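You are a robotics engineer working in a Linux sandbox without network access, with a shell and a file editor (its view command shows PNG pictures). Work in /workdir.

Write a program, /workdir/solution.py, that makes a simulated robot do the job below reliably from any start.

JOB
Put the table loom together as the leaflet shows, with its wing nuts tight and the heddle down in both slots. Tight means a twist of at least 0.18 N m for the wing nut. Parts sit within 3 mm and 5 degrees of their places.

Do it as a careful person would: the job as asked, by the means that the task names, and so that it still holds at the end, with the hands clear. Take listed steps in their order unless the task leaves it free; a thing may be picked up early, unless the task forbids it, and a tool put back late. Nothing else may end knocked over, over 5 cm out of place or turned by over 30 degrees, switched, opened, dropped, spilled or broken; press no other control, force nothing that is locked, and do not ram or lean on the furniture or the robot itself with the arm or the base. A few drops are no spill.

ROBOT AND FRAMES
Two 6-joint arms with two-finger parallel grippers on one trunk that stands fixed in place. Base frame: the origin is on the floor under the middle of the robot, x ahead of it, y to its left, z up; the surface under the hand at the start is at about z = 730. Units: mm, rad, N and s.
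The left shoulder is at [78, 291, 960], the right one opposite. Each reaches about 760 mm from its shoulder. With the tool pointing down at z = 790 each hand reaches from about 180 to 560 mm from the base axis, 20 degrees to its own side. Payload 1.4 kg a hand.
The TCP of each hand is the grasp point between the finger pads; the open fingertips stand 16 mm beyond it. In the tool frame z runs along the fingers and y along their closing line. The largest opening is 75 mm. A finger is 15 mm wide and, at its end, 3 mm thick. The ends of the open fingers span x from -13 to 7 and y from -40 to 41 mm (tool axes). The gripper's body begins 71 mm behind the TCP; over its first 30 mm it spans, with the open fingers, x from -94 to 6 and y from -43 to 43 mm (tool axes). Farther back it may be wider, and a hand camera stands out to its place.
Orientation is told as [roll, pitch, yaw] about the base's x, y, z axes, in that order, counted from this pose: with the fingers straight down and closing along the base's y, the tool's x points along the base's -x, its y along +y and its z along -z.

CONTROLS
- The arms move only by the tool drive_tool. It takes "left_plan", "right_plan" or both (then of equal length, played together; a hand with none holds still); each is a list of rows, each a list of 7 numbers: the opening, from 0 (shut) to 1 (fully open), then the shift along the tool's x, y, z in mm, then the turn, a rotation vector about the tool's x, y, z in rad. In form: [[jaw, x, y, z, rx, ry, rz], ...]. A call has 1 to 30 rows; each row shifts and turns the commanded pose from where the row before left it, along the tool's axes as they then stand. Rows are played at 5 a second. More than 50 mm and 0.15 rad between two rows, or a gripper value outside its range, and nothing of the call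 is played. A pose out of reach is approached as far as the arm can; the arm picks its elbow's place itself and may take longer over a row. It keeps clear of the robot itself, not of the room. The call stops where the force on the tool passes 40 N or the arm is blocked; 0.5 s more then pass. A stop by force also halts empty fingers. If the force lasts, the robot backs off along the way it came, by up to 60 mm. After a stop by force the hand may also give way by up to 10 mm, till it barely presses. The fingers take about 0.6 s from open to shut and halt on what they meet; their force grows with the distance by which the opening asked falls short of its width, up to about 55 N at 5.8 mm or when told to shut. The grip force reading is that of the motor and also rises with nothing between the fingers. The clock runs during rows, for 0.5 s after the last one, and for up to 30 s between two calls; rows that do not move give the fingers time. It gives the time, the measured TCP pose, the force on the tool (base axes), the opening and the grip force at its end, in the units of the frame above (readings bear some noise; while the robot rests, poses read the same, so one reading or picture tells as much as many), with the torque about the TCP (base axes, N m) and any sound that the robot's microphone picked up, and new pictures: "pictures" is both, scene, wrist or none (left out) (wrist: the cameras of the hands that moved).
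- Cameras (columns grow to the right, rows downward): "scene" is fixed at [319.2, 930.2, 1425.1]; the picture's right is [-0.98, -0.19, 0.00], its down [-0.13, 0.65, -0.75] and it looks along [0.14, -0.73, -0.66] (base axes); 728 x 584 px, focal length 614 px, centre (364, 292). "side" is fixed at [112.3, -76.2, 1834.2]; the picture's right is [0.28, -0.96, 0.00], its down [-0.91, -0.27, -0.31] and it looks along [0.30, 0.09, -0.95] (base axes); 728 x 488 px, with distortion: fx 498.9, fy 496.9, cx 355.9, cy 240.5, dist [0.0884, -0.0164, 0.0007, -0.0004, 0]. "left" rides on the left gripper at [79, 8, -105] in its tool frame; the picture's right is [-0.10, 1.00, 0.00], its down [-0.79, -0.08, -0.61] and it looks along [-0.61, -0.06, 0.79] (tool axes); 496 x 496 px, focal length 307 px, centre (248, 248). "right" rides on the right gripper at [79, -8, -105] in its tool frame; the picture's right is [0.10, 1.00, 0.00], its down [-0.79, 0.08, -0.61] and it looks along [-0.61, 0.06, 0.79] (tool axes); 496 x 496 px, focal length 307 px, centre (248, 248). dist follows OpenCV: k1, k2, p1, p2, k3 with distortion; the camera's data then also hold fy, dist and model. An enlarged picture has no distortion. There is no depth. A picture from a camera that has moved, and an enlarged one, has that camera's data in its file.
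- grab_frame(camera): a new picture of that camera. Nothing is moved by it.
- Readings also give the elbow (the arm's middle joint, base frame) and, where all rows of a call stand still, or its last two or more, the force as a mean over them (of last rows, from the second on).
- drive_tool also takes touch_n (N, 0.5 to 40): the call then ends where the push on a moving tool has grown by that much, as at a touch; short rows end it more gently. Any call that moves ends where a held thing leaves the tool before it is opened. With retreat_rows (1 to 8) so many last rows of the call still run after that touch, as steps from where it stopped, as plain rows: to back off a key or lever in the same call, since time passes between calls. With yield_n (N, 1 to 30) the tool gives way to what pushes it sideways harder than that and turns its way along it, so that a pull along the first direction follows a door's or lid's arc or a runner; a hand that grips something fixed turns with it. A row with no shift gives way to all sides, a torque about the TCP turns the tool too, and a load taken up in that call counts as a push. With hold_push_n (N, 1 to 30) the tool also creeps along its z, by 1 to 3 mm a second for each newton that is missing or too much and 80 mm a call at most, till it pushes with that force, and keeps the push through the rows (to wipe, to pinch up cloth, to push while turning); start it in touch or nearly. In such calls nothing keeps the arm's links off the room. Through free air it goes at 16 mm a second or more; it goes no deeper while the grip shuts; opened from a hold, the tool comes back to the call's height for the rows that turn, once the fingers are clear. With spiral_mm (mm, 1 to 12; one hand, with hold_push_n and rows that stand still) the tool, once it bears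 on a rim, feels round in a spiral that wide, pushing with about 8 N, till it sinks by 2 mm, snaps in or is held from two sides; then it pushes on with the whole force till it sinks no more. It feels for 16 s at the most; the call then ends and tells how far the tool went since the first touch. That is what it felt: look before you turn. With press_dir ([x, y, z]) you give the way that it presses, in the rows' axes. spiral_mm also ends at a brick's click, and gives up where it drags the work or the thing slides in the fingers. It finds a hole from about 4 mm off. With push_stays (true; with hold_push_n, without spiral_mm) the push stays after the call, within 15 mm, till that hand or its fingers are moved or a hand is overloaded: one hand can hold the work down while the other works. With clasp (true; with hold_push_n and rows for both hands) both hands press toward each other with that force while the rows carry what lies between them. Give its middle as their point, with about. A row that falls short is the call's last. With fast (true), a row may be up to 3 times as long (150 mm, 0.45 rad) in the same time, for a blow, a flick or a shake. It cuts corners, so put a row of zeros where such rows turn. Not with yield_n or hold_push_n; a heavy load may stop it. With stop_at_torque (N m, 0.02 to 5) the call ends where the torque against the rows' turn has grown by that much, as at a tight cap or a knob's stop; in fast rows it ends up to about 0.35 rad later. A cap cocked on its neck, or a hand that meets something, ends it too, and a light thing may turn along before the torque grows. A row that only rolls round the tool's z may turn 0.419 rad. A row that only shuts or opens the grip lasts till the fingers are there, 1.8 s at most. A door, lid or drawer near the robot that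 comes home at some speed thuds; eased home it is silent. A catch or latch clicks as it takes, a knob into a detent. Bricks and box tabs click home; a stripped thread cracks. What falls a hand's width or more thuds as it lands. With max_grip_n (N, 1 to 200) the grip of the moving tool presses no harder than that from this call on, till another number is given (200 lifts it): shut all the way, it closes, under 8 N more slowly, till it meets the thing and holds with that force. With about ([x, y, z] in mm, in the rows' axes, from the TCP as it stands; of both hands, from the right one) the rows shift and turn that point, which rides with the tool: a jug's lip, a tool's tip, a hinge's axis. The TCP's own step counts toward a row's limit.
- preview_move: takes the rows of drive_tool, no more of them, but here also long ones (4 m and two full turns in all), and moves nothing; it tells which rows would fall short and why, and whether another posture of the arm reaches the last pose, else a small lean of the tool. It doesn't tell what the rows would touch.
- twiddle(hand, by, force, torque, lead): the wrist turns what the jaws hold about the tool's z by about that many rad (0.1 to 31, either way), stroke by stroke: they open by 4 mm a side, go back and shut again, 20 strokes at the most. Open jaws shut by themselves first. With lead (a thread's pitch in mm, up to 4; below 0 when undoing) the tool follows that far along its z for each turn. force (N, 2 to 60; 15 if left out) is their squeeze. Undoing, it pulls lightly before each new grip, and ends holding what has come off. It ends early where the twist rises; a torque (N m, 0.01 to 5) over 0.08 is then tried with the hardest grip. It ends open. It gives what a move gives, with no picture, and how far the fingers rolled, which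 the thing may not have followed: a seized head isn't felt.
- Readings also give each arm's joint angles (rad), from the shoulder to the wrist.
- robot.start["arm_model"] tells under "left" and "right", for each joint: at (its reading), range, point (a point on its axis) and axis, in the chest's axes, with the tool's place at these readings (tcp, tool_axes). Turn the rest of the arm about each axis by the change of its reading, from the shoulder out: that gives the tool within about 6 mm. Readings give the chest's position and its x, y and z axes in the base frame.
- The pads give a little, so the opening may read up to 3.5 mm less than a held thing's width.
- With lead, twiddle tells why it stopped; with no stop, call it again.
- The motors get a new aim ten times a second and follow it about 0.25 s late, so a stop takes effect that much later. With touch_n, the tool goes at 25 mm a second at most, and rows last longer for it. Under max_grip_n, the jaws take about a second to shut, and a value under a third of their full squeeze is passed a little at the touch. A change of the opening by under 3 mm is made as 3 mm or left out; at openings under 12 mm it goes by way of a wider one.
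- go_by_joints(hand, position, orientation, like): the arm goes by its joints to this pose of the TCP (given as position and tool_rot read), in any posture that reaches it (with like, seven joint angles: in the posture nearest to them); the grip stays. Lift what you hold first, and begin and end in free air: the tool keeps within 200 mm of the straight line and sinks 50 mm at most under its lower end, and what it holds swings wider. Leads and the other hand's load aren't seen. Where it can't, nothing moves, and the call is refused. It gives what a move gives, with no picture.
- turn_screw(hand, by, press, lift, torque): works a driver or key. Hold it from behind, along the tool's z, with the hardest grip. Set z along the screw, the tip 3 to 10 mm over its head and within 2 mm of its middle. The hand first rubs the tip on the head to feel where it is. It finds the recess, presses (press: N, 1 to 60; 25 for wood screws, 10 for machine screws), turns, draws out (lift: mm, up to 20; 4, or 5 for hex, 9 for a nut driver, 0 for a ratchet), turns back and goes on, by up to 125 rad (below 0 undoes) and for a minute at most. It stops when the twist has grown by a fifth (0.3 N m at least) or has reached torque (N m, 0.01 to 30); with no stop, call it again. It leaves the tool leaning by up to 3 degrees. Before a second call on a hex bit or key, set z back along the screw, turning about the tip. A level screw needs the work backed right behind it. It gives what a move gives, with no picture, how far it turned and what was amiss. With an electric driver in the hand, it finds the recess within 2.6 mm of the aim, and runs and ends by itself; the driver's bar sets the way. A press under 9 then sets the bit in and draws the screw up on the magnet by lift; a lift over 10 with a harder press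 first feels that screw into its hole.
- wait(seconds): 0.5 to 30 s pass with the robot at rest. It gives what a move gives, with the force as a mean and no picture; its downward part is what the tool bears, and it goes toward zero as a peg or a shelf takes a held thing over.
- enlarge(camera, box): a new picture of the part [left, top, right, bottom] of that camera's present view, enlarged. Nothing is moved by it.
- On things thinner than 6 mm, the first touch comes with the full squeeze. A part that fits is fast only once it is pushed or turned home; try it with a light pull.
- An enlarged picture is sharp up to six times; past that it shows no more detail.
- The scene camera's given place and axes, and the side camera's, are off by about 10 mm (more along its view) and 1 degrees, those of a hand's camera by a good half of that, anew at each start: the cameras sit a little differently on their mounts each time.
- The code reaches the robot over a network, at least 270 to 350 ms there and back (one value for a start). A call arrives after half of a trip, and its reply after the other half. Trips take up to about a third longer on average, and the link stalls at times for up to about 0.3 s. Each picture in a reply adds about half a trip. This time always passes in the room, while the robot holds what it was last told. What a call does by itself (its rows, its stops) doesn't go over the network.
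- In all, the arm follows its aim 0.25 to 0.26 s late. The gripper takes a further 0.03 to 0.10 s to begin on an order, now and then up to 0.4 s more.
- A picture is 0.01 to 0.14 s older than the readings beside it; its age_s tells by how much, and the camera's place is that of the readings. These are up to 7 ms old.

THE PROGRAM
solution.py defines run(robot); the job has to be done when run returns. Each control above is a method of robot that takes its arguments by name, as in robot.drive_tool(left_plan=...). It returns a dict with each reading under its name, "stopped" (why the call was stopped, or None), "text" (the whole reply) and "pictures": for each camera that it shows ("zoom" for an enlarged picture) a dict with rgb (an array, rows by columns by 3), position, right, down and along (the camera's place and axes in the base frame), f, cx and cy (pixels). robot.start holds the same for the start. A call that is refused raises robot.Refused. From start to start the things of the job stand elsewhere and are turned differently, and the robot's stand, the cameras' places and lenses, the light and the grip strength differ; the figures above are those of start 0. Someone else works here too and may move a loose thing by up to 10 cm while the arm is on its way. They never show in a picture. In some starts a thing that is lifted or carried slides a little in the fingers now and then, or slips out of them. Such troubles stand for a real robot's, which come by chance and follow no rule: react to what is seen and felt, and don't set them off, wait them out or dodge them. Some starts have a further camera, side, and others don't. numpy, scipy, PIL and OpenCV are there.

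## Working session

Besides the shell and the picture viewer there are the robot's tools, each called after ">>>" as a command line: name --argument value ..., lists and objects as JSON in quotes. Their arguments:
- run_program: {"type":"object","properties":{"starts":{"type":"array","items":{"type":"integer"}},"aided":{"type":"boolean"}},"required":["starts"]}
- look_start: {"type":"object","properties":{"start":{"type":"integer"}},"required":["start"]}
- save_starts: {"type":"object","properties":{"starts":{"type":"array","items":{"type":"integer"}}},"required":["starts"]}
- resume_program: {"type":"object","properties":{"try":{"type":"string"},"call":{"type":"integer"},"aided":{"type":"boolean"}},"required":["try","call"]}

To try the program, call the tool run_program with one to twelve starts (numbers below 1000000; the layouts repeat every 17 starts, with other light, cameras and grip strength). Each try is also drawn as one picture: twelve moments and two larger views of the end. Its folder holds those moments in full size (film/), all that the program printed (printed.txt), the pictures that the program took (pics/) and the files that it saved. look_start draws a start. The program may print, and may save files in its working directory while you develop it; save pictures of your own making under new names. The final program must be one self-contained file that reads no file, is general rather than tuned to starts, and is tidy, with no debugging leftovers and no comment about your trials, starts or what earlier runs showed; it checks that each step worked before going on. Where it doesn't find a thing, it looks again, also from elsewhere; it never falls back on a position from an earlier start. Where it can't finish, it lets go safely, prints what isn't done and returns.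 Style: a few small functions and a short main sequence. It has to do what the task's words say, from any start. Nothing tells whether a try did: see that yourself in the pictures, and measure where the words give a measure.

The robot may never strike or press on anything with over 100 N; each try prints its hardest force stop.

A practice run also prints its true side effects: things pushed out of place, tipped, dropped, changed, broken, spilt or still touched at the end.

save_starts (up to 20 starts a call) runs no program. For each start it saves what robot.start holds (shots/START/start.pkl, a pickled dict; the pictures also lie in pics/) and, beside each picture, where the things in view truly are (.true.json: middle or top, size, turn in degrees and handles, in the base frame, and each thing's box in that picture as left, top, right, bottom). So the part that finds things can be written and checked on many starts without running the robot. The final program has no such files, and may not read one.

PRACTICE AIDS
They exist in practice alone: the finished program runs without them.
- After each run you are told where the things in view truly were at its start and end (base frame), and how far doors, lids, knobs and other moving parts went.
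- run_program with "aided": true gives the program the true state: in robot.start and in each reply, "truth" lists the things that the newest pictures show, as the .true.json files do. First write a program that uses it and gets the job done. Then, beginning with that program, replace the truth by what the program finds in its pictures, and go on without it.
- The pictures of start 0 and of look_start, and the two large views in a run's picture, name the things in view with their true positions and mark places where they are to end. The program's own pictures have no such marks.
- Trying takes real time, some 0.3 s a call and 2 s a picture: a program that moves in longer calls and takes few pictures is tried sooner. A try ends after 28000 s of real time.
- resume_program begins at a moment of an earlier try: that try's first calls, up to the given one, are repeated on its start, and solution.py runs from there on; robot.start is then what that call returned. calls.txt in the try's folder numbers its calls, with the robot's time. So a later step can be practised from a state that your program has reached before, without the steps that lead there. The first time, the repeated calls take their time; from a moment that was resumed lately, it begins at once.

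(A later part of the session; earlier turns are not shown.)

```bash
cd /workdir; cat src/c_vision.py src/d_chain.py src/e_arm.py
```

```text
# ---------------------------------------------------------------- fitting outlines

COLOURS = {  # mean and spread of redness, yellowness and brightness
    "table": ((0, 0, -0.2), (0.02, 0.025, 0.25)),
    "black": ((-0.01, -0.025, -1.3), (0.025, 0.03, 0.27)),
    "floor": ((0.02, 0.18, -0.7), (0.025, 0.06, 0.3)),
    "pale": ((0.12, 0.23, -0.1), (0.03, 0.05, 0.28)),
    "wood": ((0.23, 0.36, -0.35), (0.035, 0.05, 0.28)),
    "red": ((0.44, 0.3, -0.55), (0.055, 0.07, 0.3)),
    "brown": ((0.23, 0.15, -1.05), (0.055, 0.055, 0.27)),
    "brass": ((0.21, 0.67, -0.5), (0.05, 0.16, 0.3)),
    "teal": ((-0.45, -0.06, -0.65), (0.11, 0.04, 0.3)),
}


class View:
    """A picture from a hand camera, with the joint angles and finger gap it was taken at."""

    def __init__(self, arm, picture):
        self.arm, self.q, self.gap = arm, arm.q, arm.gap
        self.rgb, self.f = picture["rgb"], picture["f"]
        self.centre = np.array([picture["cx"], picture["cy"]]) - 0.5
        self.size = np.array(self.rgb.shape[1::-1])
        image = cv2.GaussianBlur(self.rgb.astype(np.float32), (0, 0), 0.9)
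        self.level = cv2.GaussianBlur(image.mean(2), (0, 0), 2.5) + 12
        self.gx = cv2.Sobel(image, cv2.CV_32F, 1, 0, scale=0.125)
        self.gy = cv2.Sobel(image, cv2.CV_32F, 0, 1, scale=0.125)
        self.shares = None
        self.update()

    def update(self):
        self.tool = self.arm.pose(self.q)
        self.pose = self.tool @ self.arm.mount()

    def project(self, points):
        c = apply(inv(self.pose), points)
        return c[..., :2] / np.maximum(c[..., 2:], 1e-3) * self.f + self.centre

    def tint(self):
        """Per pixel: redness, yellowness and brightness, as logarithms and against the table's white."""
        image = np.log(cv2.GaussianBlur(self.rgb.astype(np.float32), (0, 0), 0.8) + 10) - self.arm.white
        bright = image.max(2)
        return np.dstack([image[..., 0] - image[..., 1], image[..., 1] - image[..., 2],
                          bright - np.percentile(bright, 90)]).astype(np.float32)

    def share(self, colours):
        """Per pixel: the chance that it has one of these colours."""
        if self.shares is None:
            tint = self.tint()
            odds = {name: (1 + (((tint - np.float32(mean)) / np.float32(sd)) ** 2).sum(2) / 8) ** -6 / np.prod(sd)
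                    for name, (mean, sd) in COLOURS.items()}
            total = sum(odds.values())
            self.shares = {name: (o / total).astype(np.float32) for name, o in odds.items()}
        return sum(self.shares[name] for name in colours.split())

    def clear(self):
        """A coarse mask of the pixels that the gripper does not hide."""
        u = (np.stack(np.meshgrid(*[np.arange(64)] * 2), 2).reshape(-1, 2) + 0.5) * self.size / 64
        mount = self.arm.mount()
        far = apply(mount, np.c_[(u - self.centre) / self.f, np.ones(len(u))] * 300)
        hidden = hand_shape(round(self.gap)).hides(mount[:3, 3], far, 2.0)
        return cv2.resize(np.float32(~hidden).reshape(64, 64), self.size)


def outline(view, shape, T, others, rim_only=False):
    """Indices and weights of a shape's edge points that the view shows."""
    eye = apply(inv(T), view.pose[:3, 3])
    a, b = (((eye - shape.points) * n).sum(1) > 0 for n in (shape.left, shape.right))
    u = view.project(apply(T, shape.points))
    shown = (a != b) | (a & shape.sharp & (not rim_only))
    i = np.flatnonzero(shown & (u > 3).all(1) & (u < view.size - 4).all(1))
    i = i[~shape.hides(eye, shape.points[i])]
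    for other, X, margin in others:
        i = i[~other.hides(apply(inv(X), view.pose[:3, 3]), apply(inv(X) @ T, shape.points[i]), margin)]
    return i, (shape.weight * np.where(a != b, 1.0, 0.5))[i]


def linearise(view, shape, T, i, pivot):
    """Pixels and outward normals of edge points, and how they move with a twist about the pivot."""
    p = apply(T, shape.points[i])
    u = view.project(p)
    along = view.project(p + 0.1 * shape.along[i] @ T[:3, :3].T) - u
    out = view.project(p + 0.1 * (shape.left + shape.right)[i] @ T[:3, :3].T) - u
    n = along[:, ::-1] * (-1, 1) / (norm(along)[:, None] + 1e-12)
    n[(n * out).sum(1) < 0] *= -1
    local, steps = apply(inv(pivot), p), np.diag([1e-2] * 3 + [1e-4] * 3)
    J = [((view.project(apply(pivot @ twist(e), local)) - u) * n).sum(1) / e.sum() for e in steps]
    return u, n, np.array(J).T


def scan(image, u, n, s):
    return cv2.remap(image, (u[:, None] + s[:, None] * n[:, None]).astype(np.float32), None,
                     cv2.INTER_CUBIC, borderMode=cv2.BORDER_REPLICATE)


def find_edges(view, u, n, reach):
    """Offset and strength of the best brightness edge across each point."""
    s = np.arange(-int(2.5 * reach) - 2, int(2.5 * reach) + 3)
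    gx, gy, level = (scan(image, u, n, s) for image in (view.gx, view.gy, view.level))
    nx, ny = n[:, 0, None, None], n[:, 1, None, None]
    g, across = norm(gx * nx + gy * ny), norm(gy * nx - gx * ny)
    a, b, c = g[:, :-2], g[:, 1:-1], g[:, 2:]
    offset = s[1:-1] + 0.5 * (a - c) / np.minimum(a - 2 * b + c, -1e-6)
    strength = np.maximum(b - across[:, 1:-1], 0) / np.maximum(level[:, 1:-1], 12) * ((b >= a) & (b > c))
    w = strength ** 2 / (strength ** 2 + 0.04 ** 2)
    best = np.arange(len(u)), (w * np.sqrt(strength) / (1 + (offset / reach) ** 2)).argmax(1)
    return np.where(w[best] > 0, offset[best], 0), w[best]


def find_border(share, u, n, reach):
    """Offset and strength of the place where a colour ends, going outward across each point."""
    width = max(2, int(reach / 3))
    s = np.arange(-int(2 * reach) - width, int(2 * reach) + width + 1)
    total = scan(share, u, n, s).cumsum(1)
    fall = (2 * total[:, width:-width] - total[:, :-2 * width] - total[:, 2 * width:]) / width
    offset = s[width:-width] + 0.5
    best = (fall / (1 + (offset / (2 * reach)) ** 2)).argmax(1)
    return offset[best], np.clip(fall[np.arange(len(u)), best], 0, 1)


def fit(views, shape, start, spread, pivot=None, others=(), reaches=(4, 3, 2, 1.5, 1.2, 1), colour=None):
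    """Moves a shape onto its edges, or onto the border of its colour, in the views.

    spread says how far it may shift and turn about the pivot. Gives the pose, the share of
    the outline that was found, and the information matrix.
    """
    pivot, T = start if pivot is None else pivot, start
    for step, reach in enumerate(reaches):
        if step % 3 == 0:
            shown = [outline(v, shape, T, [*others, *hand_of(v, shape)], colour is not None) for v in views]
        H = np.diag(np.asarray(spread, float) ** -2)
        pull, found, total = -H @ untwist(inv(pivot) @ T @ inv(start) @ pivot), 0, 10
        for view, (i, weight) in zip(views, shown):
            if len(i):
                u, n, J = linearise(view, shape, T, i, pivot)
                offset, w = find_border(view.share(colour), u, n, reach) if colour else find_edges(view, u, n, reach)
                w = w * weight / (1 + (offset / reach) ** 2) ** 2
                H, pull = H + (J.T * w) @ J / reach ** 2, pull + (J.T * w) @ offset / reach ** 2
                found, total = found + w.sum(), total + weight.sum()
        T = pivot @ twist(np.linalg.solve(H, pull)) @ inv(pivot) @ T
    return T, found / total, H


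# ---------------------------------------------------------------- arms

class Chain:
    """An arm's kinematics: base yaw, three pitch joints, wrist yaw and roll."""
    JOINTS = [0, 1, 3, 4, 5, 6]
    AXES = np.eye(3)[[2, 1, 1, 1, 0, 2]]
    ZERO = np.array([0, 0, 0, 0, PI / 2, 0])

    def __init__(self, start, side):
        model = start["arm_model"][side]
        chest = frame(start["chest position"], np.array(start["chest axes"]).T)
        self.low, self.high = np.array(model["range"])[self.JOINTS].T
        self.links, T = [], np.eye(4)
        sense = model["axis"][0][2]
        angles = (np.array(model["at"])[self.JOINTS] - self.ZERO) * (sense, 1, 1, 1, sense, sense)
        used = [(1, 1, 1), (1, 0, 1), (0, 0, 1), (1, 0, 1), (0, 0, 1), (0, 0, 0)]
        for point, axis, angle, mask in zip(np.array(model["point"])[self.JOINTS], self.AXES, angles, used):
            self.links.append(apply(inv(T), point) * mask)
            T = T @ frame(self.links[-1], rot(axis * angle))
        self.tool = frame(apply(inv(T), model["tcp"]))
        self.chest, self.foot = chest, apply(chest, self.links[0])

    def frames(self, q):
        out = [self.chest]
        for link, axis, angle in zip(self.links, self.AXES, q - self.ZERO):
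            out.append(out[-1] @ frame(link, rot(axis * angle)))
        return out[1:]

    def fk(self, q):
        return self.frames(q)[-1] @ self.tool

    def ik(self, X):
        """Joint angles for a pose; beyond the reach the elbow comes out straight."""
        W = inv(self.chest) @ X @ inv(self.tool)
        x, y, z = W[:3, 3] - self.links[0]
        base = np.arctan2(y, x)
        R = rot((0, 0, -base)) @ W[:3, :3]
        pitch = np.arctan2(R[0, 2], R[2, 2]) % (2 * PI)
        r = np.hypot(x, y) - self.links[1][0] - self.links[4][2] * np.sin(pitch)
        z -= self.links[1][2] + self.links[4][2] * np.cos(pitch)
        upper, fore = norm(self.links[2]), norm(self.links[3])
        bend = np.arccos(np.clip((r * r + z * z - upper ** 2 - fore ** 2) / (2 * upper * fore), -1, 1))
        shoulder = np.arctan2(r, z) - np.arctan2(fore * np.sin(bend), upper + fore * np.cos(bend))
        elbow = bend + self.straight()
        return np.array([base, shoulder, elbow, pitch - shoulder - elbow,
                         PI / 2 - np.arcsin(R[1, 2]), np.arctan2(R[1, 0], R[1, 1])])

    def straight(self):
        return np.arctan2(-self.links[3][0], self.links[3][2])

    def slack(self, q):
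        """How far the joints are from their limits and the elbow from straight."""
        return min((q - self.low).min(), (self.high - q).min(), (q[2] - self.straight() - 0.2) / 2)

    def levers(self, q):
        """The lever of the hand's weight about each joint, in units of 100 mm."""
        frames = self.frames(q)
        centre = apply(frames[-1], self.tool[:3, 3] * (0, 0, 0.4))
        arms = [(F[:3, :3] @ axis, centre - F[:3, 3]) for F, axis in zip(frames, self.AXES)]
        return np.array([a[1] * d[0] - a[0] * d[1] for a, d in arms]) / 100


class Arm:
    """An arm with its camera. Poses are true ones: the calibrated errors are allowed for."""
    FRICTION = np.array([4, 12, 8, 6, 8, 7]) * 0.7e-3
    SPREAD = np.r_[[0.015] * 3, [0.05] * 3, [0.003] * 3, 13, 4, 4, 3, 3, 6, [0.007] * 3]
    GUARD = np.array([(x, y * s, z, r) for s in SIDES for x, y, z, r in  # balls that the robot keeps off itself
                      [(-6, 42, -7, 17), (-5, 46, -53, 25), (-83, 51, -56, 21), (-2, 46, -76, 25),
                       (110, 12, -118, 0), (-42, 0, -137, 47), (-33, 0, -192, 39)]])

    def __init__(self, robot, side):
        self.robot, self.side, self.chain = robot, side, Chain(robot.start, side)
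        self.errors = np.zeros(18)  # joint offsets, flex of the pitch joints, foot, camera mount
        self.jaw, self.lead, self.white = 1.0, np.zeros(6), np.zeros(3)
        self.read(robot.start)
        self.optics = robot.start["pictures"][side]
        self.lens = inv(self.chain.fk(self.q)) @ camera_pose(self.optics)
        self.anchor()

    def read(self, reply):
        R = Rotation.from_euler("xyz", reply[self.side + "_tool_rot"]).as_matrix() @ DOWN
        self.q = self.chain.ik(frame(reply[self.side + "_position"], R))
        self.reply, self.gap = reply, reply[self.side + "_finger_gap"]

    def anchor(self):
        """Takes the present reading as the goal."""
        self.goal, self.bias = self.q, np.zeros(6)
        self.command = self.chain.fk(self.q + self.lead)

    def slip(self, q):
        return self.errors[:6] + np.r_[0, self.errors[6:9], 0, 0] * self.chain.levers(q)

    def pose(self, q=None):
        q = self.q if q is None else q
        return frame(self.errors[9:12]) @ self.chain.fk(q + self.slip(q))

    def mount(self):
        return self.lens @ twist(self.errors[12:])

    def joints(self, X):
        q = self.chain.ik(frame(-self.errors[9:12]) @ X)
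        return q - self.slip(q)

    def slack(self, X):
        q = self.chain.ik(frame(-self.errors[9:12]) @ X)
        return min(self.chain.slack(q - self.errors[:6]), q[2] - self.chain.straight() - 0.1)

    def leeway(self, X):
        """How far the hand is from the robot's shelf and from this arm's foot."""
        c = apply(X, self.GUARD[:, :3])
        gaps = np.array([(c[:, 0] - 156, c[:, 2] - 863), (norm(c[:, :2] - self.chain.foot[:2]) - 60, c[:, 2] - 1025)])
        return (np.hypot(*np.maximum(gaps, 0).swapaxes(0, 1)) + np.minimum(gaps.max(1), 0) - self.GUARD[:, 3]).min()

    def row(self, q):
        moving = np.abs(q - self.goal) > 4e-4
        self.lead = np.where(moving, np.sign(q - self.goal) * self.FRICTION, self.lead)
        last, self.command, self.goal = self.command, self.chain.fk(q + self.lead + self.bias), q
        return [float(v) for v in (self.jaw, *untwist(inv(last) @ self.command))]

    def follow(self, path, step=34.0, rest=0, **options):
        """Drives through joint goals, leading each joint by its friction. True if not stopped."""
        rows = []
        for q in path:
            start, change = self.goal, q - self.goal
            sweep = abs(change[0]) * 0.3 + norm(self.chain.fk(q)[:3, 3] - self.chain.fk(start)[:3, 3]) / 1000
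            turn = max(np.abs(change).max(), norm(rotvec(inv(self.chain.fk(start)) @ self.chain.fk(q))))
            count = int(max(1000 * sweep / step, turn / 0.105)) + 1
            rows += [self.row(start + change * (i + 1) / count) for i in range(count)]
        rows += [self.row(self.goal) for _ in range(rest)]
        for i in range(0, len(rows), 30):
            if not self.drive(rows[i:i + 30], **options):
                return False
        return True

    def drive(self, rows, **options):
        self.read(self.robot.drive_tool(**{self.side + "_plan": rows}, **options))
        if self.reply["stopped"] or "out of reach" in self.reply["text"]:
            note("HALT", self.reply["stopped"], [l for l in self.reply["text"].split("\n") if "reach" in l])  #dbg
            self.anchor()
            return False
        return True

    def straight(self, start, end, step=10.0):
        count = int(max(norm(end[:3, 3] - start[:3, 3]) / step, norm(rotvec(inv(start) @ end)) / 0.1)) + 1
        return [self.joints(between(start, end, (i + 1) / count)) for i in range(count)]

    def move(self, X, step=10.0, **options):
        """Goes to a pose along a straight line, step mm in a row."""
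        return self.follow(self.straight(self.pose(self.goal), X, step), **options)

    def miss(self):
        """Shift and turn from where the tool is to its goal, in the base axes."""
        here, goal = self.pose(), self.pose(self.goal)
        return np.r_[goal[:3, 3] - here[:3, 3], rotvec(goal @ inv(here))]

    def settle(self, within=0.7, tries=5):
        """Works off what sag and friction leave between goal and reading."""
        for _ in range(tries):
            if norm(self.miss() * (1, 1, 0.5, 40, 40, 100)) < within:
                return
            goal, self.goal = self.goal, self.q
            self.bias = self.bias + np.clip(0.8 * (goal - self.q), -0.015, 0.015)
            if not self.drive([self.row(goal), self.row(goal)]):
                return

    def grip(self, width, force=200):
        self.jaw = float(np.clip(width / 75, 0, 1))
        self.follow([], rest=5, max_grip_n=force)

    def snap(self, box=None):
        if box is None:
            picture = self.robot.grab_frame(camera=self.side)["pictures"][self.side]
        else:
            picture = self.robot.enlarge(camera=self.side, box=[int(v) for v in box])["pictures"]["zoom"]
        self.q = self.chain.ik(camera_pose(picture) @ inv(self.lens))
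        return picture
```

```bash
cd /workdir; cat src/f_calib.py src/g_find.py src/h_bench.py
```

```text
# ---------------------------------------------------------------- calibration

def white_of(views):
    """The camera's colour cast, from the commonest tint among the bright pixels."""
    pixels = np.log(np.vstack([v.rgb[:200:3, ::3].reshape(-1, 3) for v in views]) + 10.0)
    pixels = pixels[(pixels.min(1) > np.log(90)) & (pixels.max(1) < np.log(260))]
    pixels -= pixels.mean(1, keepdims=True)
    white = np.zeros(3)
    for radius in (0.16, 0.1, 0.06, 0.04):
        white = np.median(pixels[norm(pixels - white) < radius], axis=0)
    return white


def sight(view, T, H, noise):
    """A measured camera pose in the frame of the thing seen, and the matrix that weighs its error."""
    covariance = np.linalg.inv(H) + np.diag(np.repeat(noise, 3) ** 2)
    return view, inv(T) @ view.pose, np.linalg.cholesky(np.linalg.inv(covariance)).T


def calibrate(arms, bed, bed_sights, hand_sights):
    """Finds the arms' errors and the bed's pose that explain the sights best."""
    def residual(x):
        for arm, errors in zip(arms, x[3:].reshape(2, -1)):
            arm.errors = errors * Arm.SPREAD
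        T = shift(x[0], x[1], TABLE, x[2] / 100)
        misses = [W @ untwist(inv(T @ C) @ v.arm.pose(v.q) @ v.arm.mount()) for v, C, W in bed_sights]
        misses += [W @ untwist(inv(C) @ v.arm.mount()) for v, C, W in hand_sights]
        return np.concatenate([x[3:], *(m / (1 + m @ m / 16) ** 0.25 for m in misses)])

    start = np.concatenate([(*bed[:2, 3], 100 * yaw_of(bed)), *(a.errors / Arm.SPREAD for a in arms)])
    x = least_squares(residual, start, method="lm", max_nfev=300, xtol=1e-6, ftol=1e-4).x
    residual(x)
    return shift(x[0], x[1], TABLE, x[2] / 100)


def bed_sights(views, bed):
    spread, sights = [15] * 3 + [0.06] * 3, []
    for view in views:
        view.update()
        T = fit([view], SHAPES["bed top"], bed, spread, view.pose, (), (30, 24, 18, 12, 8, 6, 4, 3), "pale")[0]
        T, quality, H = fit([view], SHAPES["bed"], T, spread, view.pose, (), (3, 3, 2, 2, 1.5, 1.2, 1, 1))
        if quality > 0.5:
            sights.append(sight(view, T, H, (0.7, 0.002)))
    return sights


def hand_sight(view):
    hand, spread = hand_shape(round(view.gap)), [3, 3, 5, 0.007, 0.007, 0.007]
    T = fit([view], hand, view.tool, spread, view.pose, (), (20, 16, 12, 8, 5, 3), "black")[0]
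    T, quality, H = fit([view], hand, T, spread, view.pose)
    return quality, sight(view, T, H, (0.3, 0.003))


def facing(views, bed):
    """The bed's pose, turned so that its red mark and its brass pins are where they belong."""
    def marks(T):
        spots = [("red", (0, -100), 18), ("brass", (66, -39), 26), ("brass", (-66, -39), 26)]
        return sum(overhead(views, colour, apply(T, table_grid(at, (10, 10))), z).sum() for colour, at, z in spots)
    return max(bed, bed @ shift(yaw=PI), key=marks)


# ---------------------------------------------------------------- finding parts

LOOKS = {  # main colours, further colours at the rim, and the heights between which the body lies
    "bed top": ("pale", "", 16, 18), "shuttle": ("red teal", "brown", 6, 16), "riser": ("black", "", 2, 14),
    "rail": ("wood", "pale", 6, 20), "beam": ("red", "brown", 6, 16), "nut": ("brass", "wood", 2, 14),
    "block": ("brown", "red", 8, 34), "heddle": ("wood", "", 56, 68),
}
CELL = 2.5
LYING = (6, 6, 0.1, 0.001, 0.001, 0.25)


def table_grid(centre=(510, 80), half=(370, 640)):
    axes = [np.arange(c - h, c + h, CELL) for c, h in zip(centre, half)]
    return np.stack(np.meshgrid(*axes, [0.0], indexing="ij"), 3)[:, :, 0]


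def overhead(views, colours, grid, z):
    """How much of these colours the views show at a level, as if seen from straight above."""
    total, weights, points = 0, 0.01, grid + (0, 0, z)
    for view in views:
        u, ray = np.float32(view.project(points)), points - view.pose[:3, 3]
        steep = (ray[..., 2] ** 2 / (ray * ray).sum(2)) ** 3
        weight = cv2.remap(view.clear(), u, None, cv2.INTER_LINEAR) * steep
        total, weights = total + weight * cv2.remap(view.share(colours), u, None, cv2.INTER_LINEAR), weights + weight
    return np.float32(total / weights)


def footprint(shape, T, margin):
    """The shape's outline from above, grown by a margin, as a filter kernel."""
    half = int((norm(apply(T, shape.skin)[:, :2]).max() + 16) / CELL)
    mask = np.zeros((2 * half + 1,) * 2, np.uint8)
    for solid in shape.solids:
        corners = np.int32((apply(T, solid)[:, 1::-1] / CELL + half) * 16)
        cv2.fillConvexPoly(mask, cv2.convexHull(corners), 1, shift=4)
    size = 2 * int(margin / CELL) + 1
    return np.float32(cv2.dilate(mask, cv2.getStructuringElement(cv2.MORPH_ELLIPSE, (size, size))))


def candidates(kind, views, grid, count):
    """The likeliest poses of a kind: its colour within its outline, and none around it."""
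    (colours, _, low, high), shape = LOOKS[kind], SHAPES[kind]
    level = TABLE + (STAND if kind == "heddle" else 0)
    own = sum(overhead(views, colours, grid, level + z) for z in (low, high)) / 2
    around = 1 - own if kind in ("heddle", "bed top") else overhead(views, "table", grid, TABLE + high / 2)
    yaws = [0.0] if kind == "riser" else np.arange(0, PI, min(0.26, 7 / shape.radius))
    scores = []
    for yaw in yaws:
        inside, near, far = (footprint(shape, shift(yaw=yaw), margin) for margin in (0, 5, 13))
        scores.append(cv2.filter2D(own, -1, inside / inside.sum(), borderType=cv2.BORDER_CONSTANT)
                      * cv2.filter2D(around, -1, (far - near) / (far - near).sum(), borderType=cv2.BORDER_CONSTANT))
    score, turn, found = np.max(scores, 0), np.argmax(scores, 0), []
    while len(found) < count and score.max() > 0.08:
        at = np.unravel_index(score.argmax(), score.shape)
        found.append((shift(*grid[at][:2], level, yaws[turn[at]]), score[at]))
        local = np.abs(apply(inv(found[-1][0]), grid)[..., :2])
        score[(local < np.abs(shape.skin[:, :2]).max(0) + 12).all(2)] = 0
    return found


def best_views(views, kind, T, count):
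    def worth(view):
        ray = T[:3, 3] - view.pose[:3, 3]
        return outline(view, SHAPES[kind], T, ())[1].sum() * ray[2] ** 2 / norm(ray) ** 3
    return sorted(views, key=worth, reverse=True)[:count]


def match(kind, views, T, others=()):
    """Fits a lying part that is roughly at T. Gives the pose and how well colour and edges agree."""
    shape, colours, results = SHAPES[kind], " ".join(LOOKS[kind][:2]), []
    for yaw in np.arange(4) * PI / 4 if kind in ("nut", "block") else [0]:
        X = T @ shift(yaw=yaw)
        if kind == "heddle":
            X, agree, _ = fit(views, shape, X, LYING[:5] + (0.05,), others=others, reaches=(8, 6, 4, 3, 2, 2))
        else:
            X, agree, _ = fit(views, shape, X, LYING, others=others, reaches=(8, 6, 4, 3, 3, 2), colour=colours)
        results.append((agree, X))
    agree, X = max(results, key=lambda r: r[0])
    X, quality, _ = fit(views, shape, X, LYING, others=others, reaches=(3, 2, 2))
    return X, np.sqrt(agree * quality)


def find(kind, views, count, taken, grid):
    """Up to count parts of a kind that lie clear of the things already known, the surest first."""
    scored, found = [], []
    for T, score in candidates(kind, views, grid, count + 4):
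        X, quality = match(kind, best_views(views, kind, T, 3), T)
        scored.append((quality ** 0.7 * score ** 0.3, X))
    for quality, X in sorted(scored, key=lambda r: -r[0]):
        others = [*taken, *((SHAPES[kind], Y) for Y in found)]
        if quality > 0.25 and len(found) < count and all(clearance(SHAPES[kind], X, *o[:2]) > -1 for o in others):
            found.append(X)
            note("found", kind, X[:2, 3].round(), round(quality, 2))  #dbg
        elif quality > 0.2 and all(clearance(SHAPES[kind], X, *o[:2]) > -1 for o in others): note("spare", kind, X[:2, 3].round(), round(quality, 2))  #dbg
    return found


# ---------------------------------------------------------------- the bench

COUNTS = {"beam": 2, "rail": 2, "shuttle": 1, "block": 2, "riser": 4, "nut": 4, "heddle": 1}
SURVEY = [(215, 400, 1000, 0), (370, 400, 1020, 0.1), (430, 370, 1060, 0.45),
          (430, 130, 1060, 0.45), (360, 130, 1010, 0.1), (215, 130, 1000, 0)]
BED_VIEWS = [(330, 0, 0), (290, 1.3, 0), (300, 0, 0.5), (360, -0.6, 0.2), (290, -1.3, 0)]
CRUISE = TABLE + 118


def raised(T, z):
    return shift(z=z) @ T


def flat(T, z=TABLE):
    return shift(*T[:2, 3], z, yaw_of(T))


def reachable(arm, X):
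    """X, moved level as far as is needed to bring it into reach and clear of the robot."""
    inward = (arm.chain.foot - X[:3, 3])[:2]
    for _ in range(50):
        if arm.joints(X)[2] < arm.chain.straight() + 0.2:
            X = shift(*(4 * inward / norm(inward))) @ X
        elif arm.leeway(X) < 6:
            X = shift(4) @ X
        else:
            break
    return X


def view_pose(arm, target, distance, roll=0.0, lean=0.0):
    """A tool pose from which the camera has the target in the clear part of its picture."""
    out = target - arm.chain.foot
    for more in np.arange(0, 1.0, 0.1):
        R = rot((0, 0, np.arctan2(out[1], out[0]))) @ rot((0, -lean - more, 0)) @ rot((0, 0, roll)) @ DOWN
        X = frame(target - R @ (arm.lens[:3, 3] + distance * np.array([-0.34, 0, 0.94])), R)
        if arm.slack(X) > 0.08:
            return X


def look(arm, T=None, half=None):
    """A view from where the arm is; with T, an enlarged one that reaches half mm around T."""
    if T is None:
        return View(arm, arm.snap())
    x, y, z = apply(inv(arm.pose() @ arm.mount()), T[:3, 3])
    size = np.clip(arm.optics["f"] * half / z, 42, 248)
    u = np.clip(np.array([x, y]) / z * arm.optics["f"] + 248, size, 496 - size)
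    return View(arm, arm.snap(np.r_[u - size, u + size]))


class Part:
    """A thing on the table: its kind, its pose, and its seat on the bed once it is there."""

    def __init__(self, kind, pose):
        self.kind, self.shape, self.pose, self.seat = kind, SHAPES[kind], pose, None


class Bench:
    """The arms and all that is known about the things in front of them."""

    def __init__(self, robot):
        self.arms = [Arm(robot, "left"), Arm(robot, "right")]
        self.busy, self.parts, self.bed = None, [], Part("bed", np.eye(4))

    def things(self, *but):
        """Shape, pose and a margin of doubt for the bed and the parts."""
        return [(p.shape, p.pose, 1.0) for p in (self.bed, *self.parts) if p not in but]

    def set_bed(self, T):
        self.bed.pose = flat(T)
        for part in self.parts:
            if part.seat is not None:
                part.pose = self.bed.pose @ part.seat

    def park(self, arm):
        side = np.sign(arm.chain.foot[1])
        self.travel(arm, tool_pose((200, 430 * side, 1000), 0.6 * side))
        self.busy = None

    def travel(self, arm, X, load=None, **options):
        """Goes to X over everything on the table; load holds the points of what is carried, in the tool frame."""
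        if self.busy not in (None, arm):
            self.park(self.busy)
        self.busy = arm
        points = np.vstack([*hand_shape(75, True).solids, *([] if load is None else [load])])

        def high(T):
            return reachable(arm, raised(T, max(0, CRUISE - apply(T, points)[:, 2].min())))

        start = arm.pose(arm.goal)
        a, b = arm.joints(high(start)), arm.joints(high(X))
        across = [arm.joints(high(arm.pose(q))) for q in np.linspace(a, b, int(np.abs(b - a).max() / 0.085) + 2)]
        path = arm.straight(start, high(start), 25) + across[1:] + arm.straight(high(X), X, 25)
        return arm.follow(path, rest=1, **options)

    def survey(self, arm):
        views = []
        for x, y, z, tilt in SURVEY:
            self.travel(arm, tool_pose((x, y * np.sign(arm.chain.foot[1]) + 50, z), 0, tilt))
            views.append(look(arm))
        return views

    def circle_bed(self, arm):
        views = []
        for way in BED_VIEWS:
            X = view_pose(arm, self.bed.pose[:3, 3] + (0, 0, 18), *way)
            if X is not None:
                self.travel(arm, X)
                views.append(look(arm))
        return views

    def explore(self):
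        """Looks the table over, calibrates the arms on the bed and lists the parts."""
        views, hands = [], []
        for arm in self.arms:
            self.park(arm)
        for arm in self.arms:
            seen = self.survey(arm)
            arm.white = white_of(seen)
            hands += [s for _, s in sorted(map(hand_sight, seen), key=lambda r: -r[0])[:2]]
            views += seen
        bed = candidates("bed top", views, table_grid(), 1)[0][0]
        self.set_bed(fit(views, SHAPES["bed top"], bed, (20, 20, 1, 0.004, 0.004, 0.2), None, (), (30, 24, 20), "pale")[0])
        close = [view for arm in self.arms[::-1] for view in self.circle_bed(arm)]
        for _ in range(2):
            sights = bed_sights(views + close, self.bed.pose)
            bed = calibrate(self.arms, self.bed.pose, sights, hands)
            for view in views + close:
                view.update()
            self.set_bed(facing(views + close, bed))
        note("bed", self.bed.pose[:2, 3], 57.3 * yaw_of(self.bed.pose), len(sights))  #dbg
        for kind, count in COUNTS.items():
            self.parts += [Part(kind, T) for T in find(kind, views, count, self.things(), table_grid())]
```

```bash
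cd /workdir; cat src/i_plan.py src/j_work.py; cat dev/save.py dev/m3.py dev/m6.py dev/lib.py
```

```text
# ---------------------------------------------------------------- choosing grasps

SEATS = {  # the leaflet's steps: places on the bed, and the height above them at which a part engages
    "shuttle": ([shift(0, -39, 18)], 15),
    "riser": ([shift(*at, 18) for at in BOLTS], 61),
    "rail": ([shift(105 * a, 0, 32, PI / 2) for a in SIDES], 47),
    "beam": ([shift(0, 85 * a, 52) for a in SIDES], 27),
    "nut": ([shift(*at, 68) for at in BOLTS], 11),
    "block": ([shift(105 * a, 0, 52, PI / 2) for a in SIDES], 12),
    "heddle": ([shift(0, 0, 25)], 14),
}
GRIPS = {  # width, height of the pinch, its offsets toward the camera (best first), yaw
    "shuttle": [(28, 7, (20, 0, -20), 0)],
    "riser": [(24, 7, (0,), 0)],
    "rail": [(24, 8, (25, 40, 10, -15), 0)],
    "beam": [(26, 7, (36, 50, 15, -20, -50), 0)],
    "nut": [(14.5, 7, (0,), 0)],
    "block": [(22, 18, (0,), 0), (50, 18, (0,), PI / 2)],
    "heddle": [(8, 60, (35, 10, 60, -20, -50), 0)],
}
TILTS = (0, 0.15, 0.3, 0.45, 0.6, 0.75, 0.88, -0.2, -0.4)
PINCH = shift(1, 0, -10)


def turns(kind, round_kinds=("riser",)):
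    """The turns about z that leave a part as it was."""
    count = 16 if kind in round_kinds else 2
    return [shift(yaw=2 * PI * i / count) for i in range(count)]


class Grasp:
    """Where the tool is in a part's frame, how wide the part is there, and how awkward it is."""

    def __init__(self, pose, width, cost):
        self.pose, self.width, self.cost = pose, width, cost
        self.opening = min(75, width + 20)


@cache
def grasps(kind):
    out = []
    for width, height, offsets, yaw in GRIPS[kind]:
        for (rank, offset), tilt, turn in product(enumerate(offsets), TILTS, turns(kind)):
            G = turn @ tool_pose((-offset, 0, height), yaw, tilt) @ PINCH
            lowest = apply(G, hand_shape(width).solids[0])[:, 2].min()
            out.append(Grasp(raised(G, max(0, 2.5 - lowest)), width, 0.15 * rank + 1.5 * abs(tilt) + 0.2 * yaw))
    return out


def ease(arm, X, rise):
    """The arm's slack at X and that far above it; ample slack counts no more than enough."""
    return min(arm.slack(X), arm.slack(raised(X, rise)), (arm.leeway(X) - 4) / 100, 0.3)


def room(X, gap, things):
    """The least distance between the hand at X and the table or a thing."""
    hand = hand_shape(round(gap), True)
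    return min(apply(X, hand.skin)[:, 2].min() - TABLE + 2, *(clearance(hand, X, *t[:2]) for t in things))


class Plan:
    """An arm, a part, a grasp on it, and the pose in which it is to be put down."""

    def __init__(self, arm, part, grasp, target, cost):
        self.arm, self.part, self.grasp, self.target, self.cost = arm, part, grasp, target, cost


def plans(bench, part, targets, rise):
    """The ways to bring a part to one of the targets in one go, the best first."""
    found = []
    for arm, grasp in product(bench.arms, grasps(part.kind)):
        take = ease(arm, part.pose @ grasp.pose, 15)
        for target in targets if take > 0.02 else ():
            put = ease(arm, target @ grasp.pose, rise)
            if put > 0.05:
                found.append(Plan(arm, part, grasp, target, grasp.cost - 2 * take - 3 * put + 0.05 * abs(arm.joints(target @ grasp.pose)[5])))
    things = bench.things(part)
    for plan in sorted(found, key=lambda p: p.cost):
        G, gap = plan.grasp.pose, plan.grasp.opening
        if room(part.pose @ G, gap, bench.things()) > 3 and room(plan.target @ G, gap, things) > 2:
            yield plan


# ---------------------------------------------------------------- picking and placing

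def nearest(kind, T, old):
    """Of the poses that look the same as T, the one nearest to the old one."""
    if kind == "riser":
        return T @ shift(yaw=yaw_of(old) - yaw_of(T))
    return min((T @ turn for turn in turns(kind)), key=lambda X: abs(wrap(yaw_of(X) - yaw_of(old))))


def inspect(bench, arm, part):
    """Measures a lying part from where the arm is. False if it is not where it was."""
    others, view = bench.things(part), look(arm)
    starts = part.pose, match(part.kind, [view], part.pose, others)[0]
    T, quality, _ = max((fit([view], part.shape, X, LYING, None, others, (8, 6, 4, 3, 2, 2)) for X in starts), key=lambda r: r[1])
    view = look(arm, T, part.shape.radius + 15)
    T, sharp, _ = fit([view], part.shape, T, (2, 2, 0.5, 0.002, 0.002, 0.1), None, others, (10, 8, 6, 4, 3, 2, 2, 1.5))
    note("inspect", part.kind, (T - part.pose)[:3, 3], 57.3 * wrap(yaw_of(T) - yaw_of(part.pose), PI), quality, sharp)  #dbg
    show(view, [(part.shape, T)], others)  #dbg
    part.pose = nearest(part.kind, flat(T, T[2, 3]), part.pose)
    return quality > 0.3


def pick(bench, plan):
    """Takes the part. Gives its pose in the tool frame."""
    arm, part, grasp = plan.arm, plan.part, plan.grasp
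    arm.jaw = 1.0
    bench.travel(arm, reachable(arm, raised(part.pose @ grasp.pose, 60)))
    inspect(bench, arm, part)
    arm.jaw = grasp.opening / 75
    arm.move(reachable(arm, raised(part.pose @ grasp.pose, 22)), rest=1)
    arm.settle()
    inspect(bench, arm, part)
    arm.move(part.pose @ grasp.pose, step=6, rest=1)
    arm.settle()
    held = inv(arm.pose()) @ part.pose
    note("at grasp", arm.miss()[:3])  #dbg
    arm.grip(0)
    note("gripped", arm.gap, arm.miss()[:3])  #dbg
    held = inv(grasp.pose)
    arm.move(reachable(arm, raised(part.pose @ grasp.pose, 25)), step=6)
    return held


def measure_held(views, part, held, spread=(2, 0.7, 2, 0.015, 0.04, 0.015)):
    tool = views[0].tool
    if part.kind == "nut":
        spread = (*spread[:5], 0.2)
    T, quality, _ = fit(views, part.shape, tool @ held, spread, tool @ inv(PINCH), reaches=(8, 6, 4, 3, 2, 1.5, 1.2))
    return inv(tool) @ T, quality


def measure_bed(bench, views, bed, hiding, spread):
    others = [(p.shape, bed @ p.seat, 1.5) for p in bench.parts if p.seat is not None] + hiding
    T, quality, _ = fit(views, SHAPES["bed"], bed, spread, views[0].tool, others, (8, 6, 4, 3, 2, 1.5, 1.2, 1))
    return T, quality


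def line_up(bench, arm, part, held, seat, height):
    """Brings the held part to that height over its seat, by sight. Gives the bed's pose and the grip as seen."""
    bed, spread = bench.bed.pose, (4, 4, 3, 0.006, 0.006, 0.01)
    X = bed @ raised(seat, height) @ inv(held)
    bench.travel(arm, reachable(arm, raised(X @ shift(35), 45)), apply(held, part.shape.skin))
    for step in range(5):
        views = [look(arm)]
        if part.shape.radius < 60:
            views.append(look(arm, arm.pose() @ held, part.shape.radius + 25))
        held, sure = measure_held(views, part, held)
        bed, quality = measure_bed(bench, views, bed, [(part.shape, views[0].tool @ held, 2.0)], spread)
        spread = (1.5, 1.5, 1, 0.003, 0.003, 0.003)
        off = untwist(inv(bed @ raised(seat, height)) @ arm.pose() @ held)
        note("line", part.kind, off * (1, 1, 1, 57, 57, 57), sure, quality, "held", untwist(held @ GRASP[0]) * (1, 1, 1, 57, 57, 57), "bed", untwist(inv(bench.bed.pose) @ bed) * (1, 1, 1, 57, 57, 57))  #dbg
        for v in views: show(v, [(part.shape, v.tool @ held), (SHAPES["bed"], bed)], [(part.shape, v.tool @ held, 0.0)] + [(p.shape, bed @ p.seat, 0) for p in bench.parts if p.seat is not None])  #dbg
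        if norm(off[:2]) + abs(off[5]) * part.shape.radius * (part.kind not in ("riser", "nut")) < 0.7 and abs(off[2]) < 3:
            break
        arm.move(bed @ raised(seat, height) @ inv(held), rest=1)
        arm.settle(0.4)
    return bed, held


def save(bench,name='bench.pkl'):
    rs=[a.robot for a in bench.arms]
    for a in bench.arms: a.robot=None
    def flatten(o): return {k:v for k,v in o.__dict__.items() if k not in('shape','chain','robot','reply')}
    d=dict(arms=[flatten(a) for a in bench.arms],chains=[a.chain.__dict__ for a in bench.arms],parts=[flatten(p) for p in bench.parts],bed=flatten(bench.bed),busy=None if bench.busy is None else bench.arms.index(bench.busy))
    pickle.dump(d,open(name,'wb'))
    for a,r in zip(bench.arms,rs): a.robot=r
def restore(robot,path):
    d=pickle.load(open(path,'rb')); b=Bench.__new__(Bench); b.arms=[]
    for fa,fc in zip(d['arms'],d['chains']):
        a=Arm.__new__(Arm); a.__dict__.update(fa); a.chain=Chain.__new__(Chain); a.chain.__dict__.update(fc); a.robot=robot; b.arms.append(a)
    def part(f):
        p=Part(f['kind'],f['pose']); p.__dict__.update(f); return p
    b.parts=[part(f) for f in d['parts']]; b.bed=part(d['bed']); b.busy=None if d['busy'] is None else b.arms[d['busy']]
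    return b
class Logged:
    def __init__(s,r): s.r=r; s.start=r.start; s.Refused=r.Refused; s.n=0
    def __getattr__(s,name):
        f=getattr(s.r,name)
        def g(**k):
            out=f(**k); s.n+=1
            if name not in('grab_frame','enlarge'):
                open('replies.txt','a').write(f"#{s.n} {name} {[(a,len(b) if a.endswith('plan') else b) for a,b in k.items()]}\n{out['text']}\n")
            return out
        return g
def put(bench,kind,seat):
    rise=SEATS[kind][1]+8
    ps=[next(plans(bench,p,[bench.bed.pose@seat@t for t in turns(kind,('riser','nut'))],rise),None) for p in bench.parts if p.kind==kind and p.seat is None]
    ps=[p for p in ps if p]
    if not ps: note('no plan',kind); return
    plan=min(ps,key=lambda p:p.cost); arm,part=plan.arm,plan.part; GRASP[0]=plan.grasp.pose
    seat=inv(bench.bed.pose)@plan.target
    note('PLAN',kind,arm.side,part.pose[:2,3],plan.grasp.cost,plan.cost)
    held=pick(bench,plan)
    bed,held=line_up(bench,arm,part,held,seat,rise)
    def say(t): note(t,untwist(inv(bed@seat)@arm.pose()@held)*(1,1,1,57,57,57),'F',arm.reply[arm.side+'_force'],arm.gap,arm.reply['stopped'])
    for h in (rise-16,-1):
        arm.move(bed@raised(seat,h)@inv(held),step=3,rest=2); say('down')
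    v=look(arm); show(v,[(part.shape,bed@seat)])
    arm.grip(plan.grasp.opening); arm.move(reachable(arm,raised(arm.pose(arm.goal),50)),rest=1)
    part.seat=seat; bench.set_bed(bed)
    v=look(arm); show(v,[(part.shape,bed@seat),(SHAPES['bed'],bed)],[(part.shape,bed@seat,0)])
def run(robot):
    bench=restore(Logged(robot),'/workdir/runs/011_start7/bench.pkl')
    for p in bench.parts: p.pose=flat(p.pose,TABLE+8*(p.kind=='heddle'))
    for kind in ('shuttle','riser','rail','beam'):
        for seat in SEATS[kind][0]: put(bench,kind,seat)
    bench.park(bench.busy); save(bench)
def run(robot):
    bench=restore(Logged(robot),'/workdir/runs/011_start7/bench.pkl')
    for p in bench.parts: p.pose=flat(p.pose,TABLE+8*(p.kind=='heddle'))
    kind='riser'; seat=SEATS[kind][0][2]; entry=61; rise=entry+5
    ps=[next(plans(bench,p,[bench.bed.pose@seat@t for t in turns(kind,('riser','nut'))],rise),None) for p in bench.parts if p.kind==kind and p.seat is None]
    plan=min([p for p in ps if p],key=lambda p:p.cost); arm,part=plan.arm,plan.part; GRASP[0]=plan.grasp.pose
    seat=inv(bench.bed.pose)@plan.target
    held=pick(bench,plan); bed,held=line_up(bench,arm,part,held,seat,rise)
    S=seat@shift(yaw=yaw_of(held@GRASP[0]@inv(GRASP[0]))*0+yaw_of(GRASP[0]@frame(R=DOWN)))
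    def seen():
        views=[look(arm)]; b,q=measure_bed(bench,views,bed,[(part.shape,views[0].tool@held,2.0)],(1.5,1.5,1,.003,.003,.003))
        return apply(inv(b@S),(arm.pose()@held)[:3,3])
    def read(): return apply(inv(bed@S),(arm.pose()@held)[:3,3])
    for r,a in [(0,0)]+[(r,a) for r in (1.5,3) for a in (0,2,4,6,1,3,5,7)]:
        d=shift(*apply(frame(R=(bed@S)[:3,:3]),(r*np.cos(a*PI/4),r*np.sin(a*PI/4),0))[:2])
        arm.move(bed@raised(seat,entry+9)@inv(held),step=4)
        arm.move(d@bed@raised(seat,entry+1)@inv(held),step=2,rest=1); arm.settle(0.5,3); o=seen()
        arm.move(d@bed@raised(seat,entry-12)@inv(held),step=2,rest=2); z=read(); s=f'T r={r} a={a} seen {o} -> {seen()} F {arm.reply[arm.side+"_force"]}'
        if z[2]>entry-7:
            t0=arm.reply['clock']; arm.read(arm.robot.drive_tool(**{arm.side+'_plan':[[0,0,0,0,0,0,0]]*3},hold_push_n=4,spiral_mm=5)); arm.anchor()
            s+=f' SPIRAL {arm.reply["clock"]-t0:.0f}s {seen()} '+str(arm.reply['stopped'])+' '.join(l for l in arm.reply['text'].split('\n') if 'spiral' in l or 'felt' in l)
        note(s)
    arm.move(bed@raised(seat,entry+9)@inv(held),step=4)
import sys,glob,pickle,time,inspect,os
sys.path.insert(0,'/workdir')
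for _f in sorted(glob.glob('/workdir/src/[a-y]_*.py')): exec(open(_f).read())
from mont import mont
from scipy.spatial import cKDTree
np.set_printoptions(precision=2,suppress=True,linewidth=200)
class Fake:
    def __init__(s,start): s.start=start
def things(st):
    t=st['truth']; return t['things'] if isinstance(t,dict) else t
def load(path):
    D=pickle.load(open(path,'rb')); rb=Fake(D['start']); arms={s:Arm(rb,s) for s in('left','right')}; views=[]
    for l in D['log']:
        a=arms[l['side']]; a.q=a.chain.ik(camera_pose(l['pic'])@inv(a.lens)); a.gap=l['gap']; v=View(a,l['pic']); v.kind=l.get('kind'); views.append(v)
    return D,arms,views
def draw(view,items,others=(),scale=1):
    img=cv2.resize(view.rgb,None,fx=scale,fy=scale,interpolation=cv2.INTER_CUBIC)
    for k,(shape,T) in enumerate(items):
        i,w=outline(view,shape,T,[*others,*hand_of(view,shape)])
        for u in (view.project(apply(T,shape.points[i]))+0.5)*scale-0.5:
            cv2.circle(img,tuple(np.rint(u*8).astype(int)),6,[(0,255,0),(255,0,255),(0,255,255)][k%3],-1,cv2.LINE_AA,3)
    return img
def refine(build,obs,free,rounds=4,fixed={},psig=1.5):
    P={k:v.default for k,v in inspect.signature(build).parameters.items()}; P.update(fixed)
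    for rd in range(rounds):
        cache={}
        def shapes(kw):
            key=str(kw)
            if key not in cache:
                S=build(**{**P,**kw}); Ds=[]
                for k in free:
                    S2=build(**{**P,**kw,k:P[k]+0.02})
                    d,j=cKDTree(np.c_[S2.points,np.abs(S2.along)*3]).query(np.c_[S.points,np.abs(S.along)*3])
                    D=S2.points[j]-S.points; D-=S.along*(D*S.along).sum(1)[:,None]; D[norm(D)>0.1]=0
                    Ds.append(D/0.02)
                cache[key]=S,np.array(Ds)
            return cache[key]
        n=len(free); HH=np.eye(n)/psig**2; gg=np.zeros(n); qs=[]
        for o in obs:
            S,Ds=shapes(o.get('kw',{})); T0=o['T']; piv=o.get('pivot',T0); oth=o.get('others',())
            T,q,_=fit(o['views'],S,o.get('Tf',T0),o['sigma'],piv,oth,reaches=o.get('first',(8,6,4,3,2,1.5)) if rd==0 else (3,2,1.5))
            o['Tf']=T; o['S']=S; o['q']=q; qs.append(q)
            H=np.zeros((6+n,6+n)); g=np.zeros(6+n); sg=np.array(o['sigma'],float)
            H[:6,:6]=np.diag(sg**-2); g[:6]=-H[:6,:6]@untwist(inv(piv)@T@inv(T0)@piv)
            for v in o['views']:
                i,w0=outline(v,S,T,[*oth,*hand_of(v,S)])
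                if not len(i): continue
                u,nn,J=linearise(v,S,T,i,piv); reach=3 if rd<rounds-2 else 1.5
                off,w=find_edges(v,u,nn,reach); w=w*w0/(1+(off/reach)**2)**2*o.get('w',1)
                Jp=np.stack([((v.project(apply(T,S.points[i]+0.01*D[i]))-u)*nn).sum(1)/0.01 for D in Ds],1)
                A=np.c_[J,Jp]; H+=(A.T*w)@A; g+=(A.T*w)@off
            K=np.linalg.solve(H[:6,:6],H[:6,6:]).T
            HH+=H[6:,6:]-K@H[:6,6:]; gg+=g[6:]-K@g[:6]
        d=np.linalg.solve(HH,gg)
        for k,x in zip(free,d): P[k]=round(float(P[k]+x),2)
    print('q',np.round(np.mean(qs),3),', '.join(f'{k}={P[k]}' for k in free))
    return P
```

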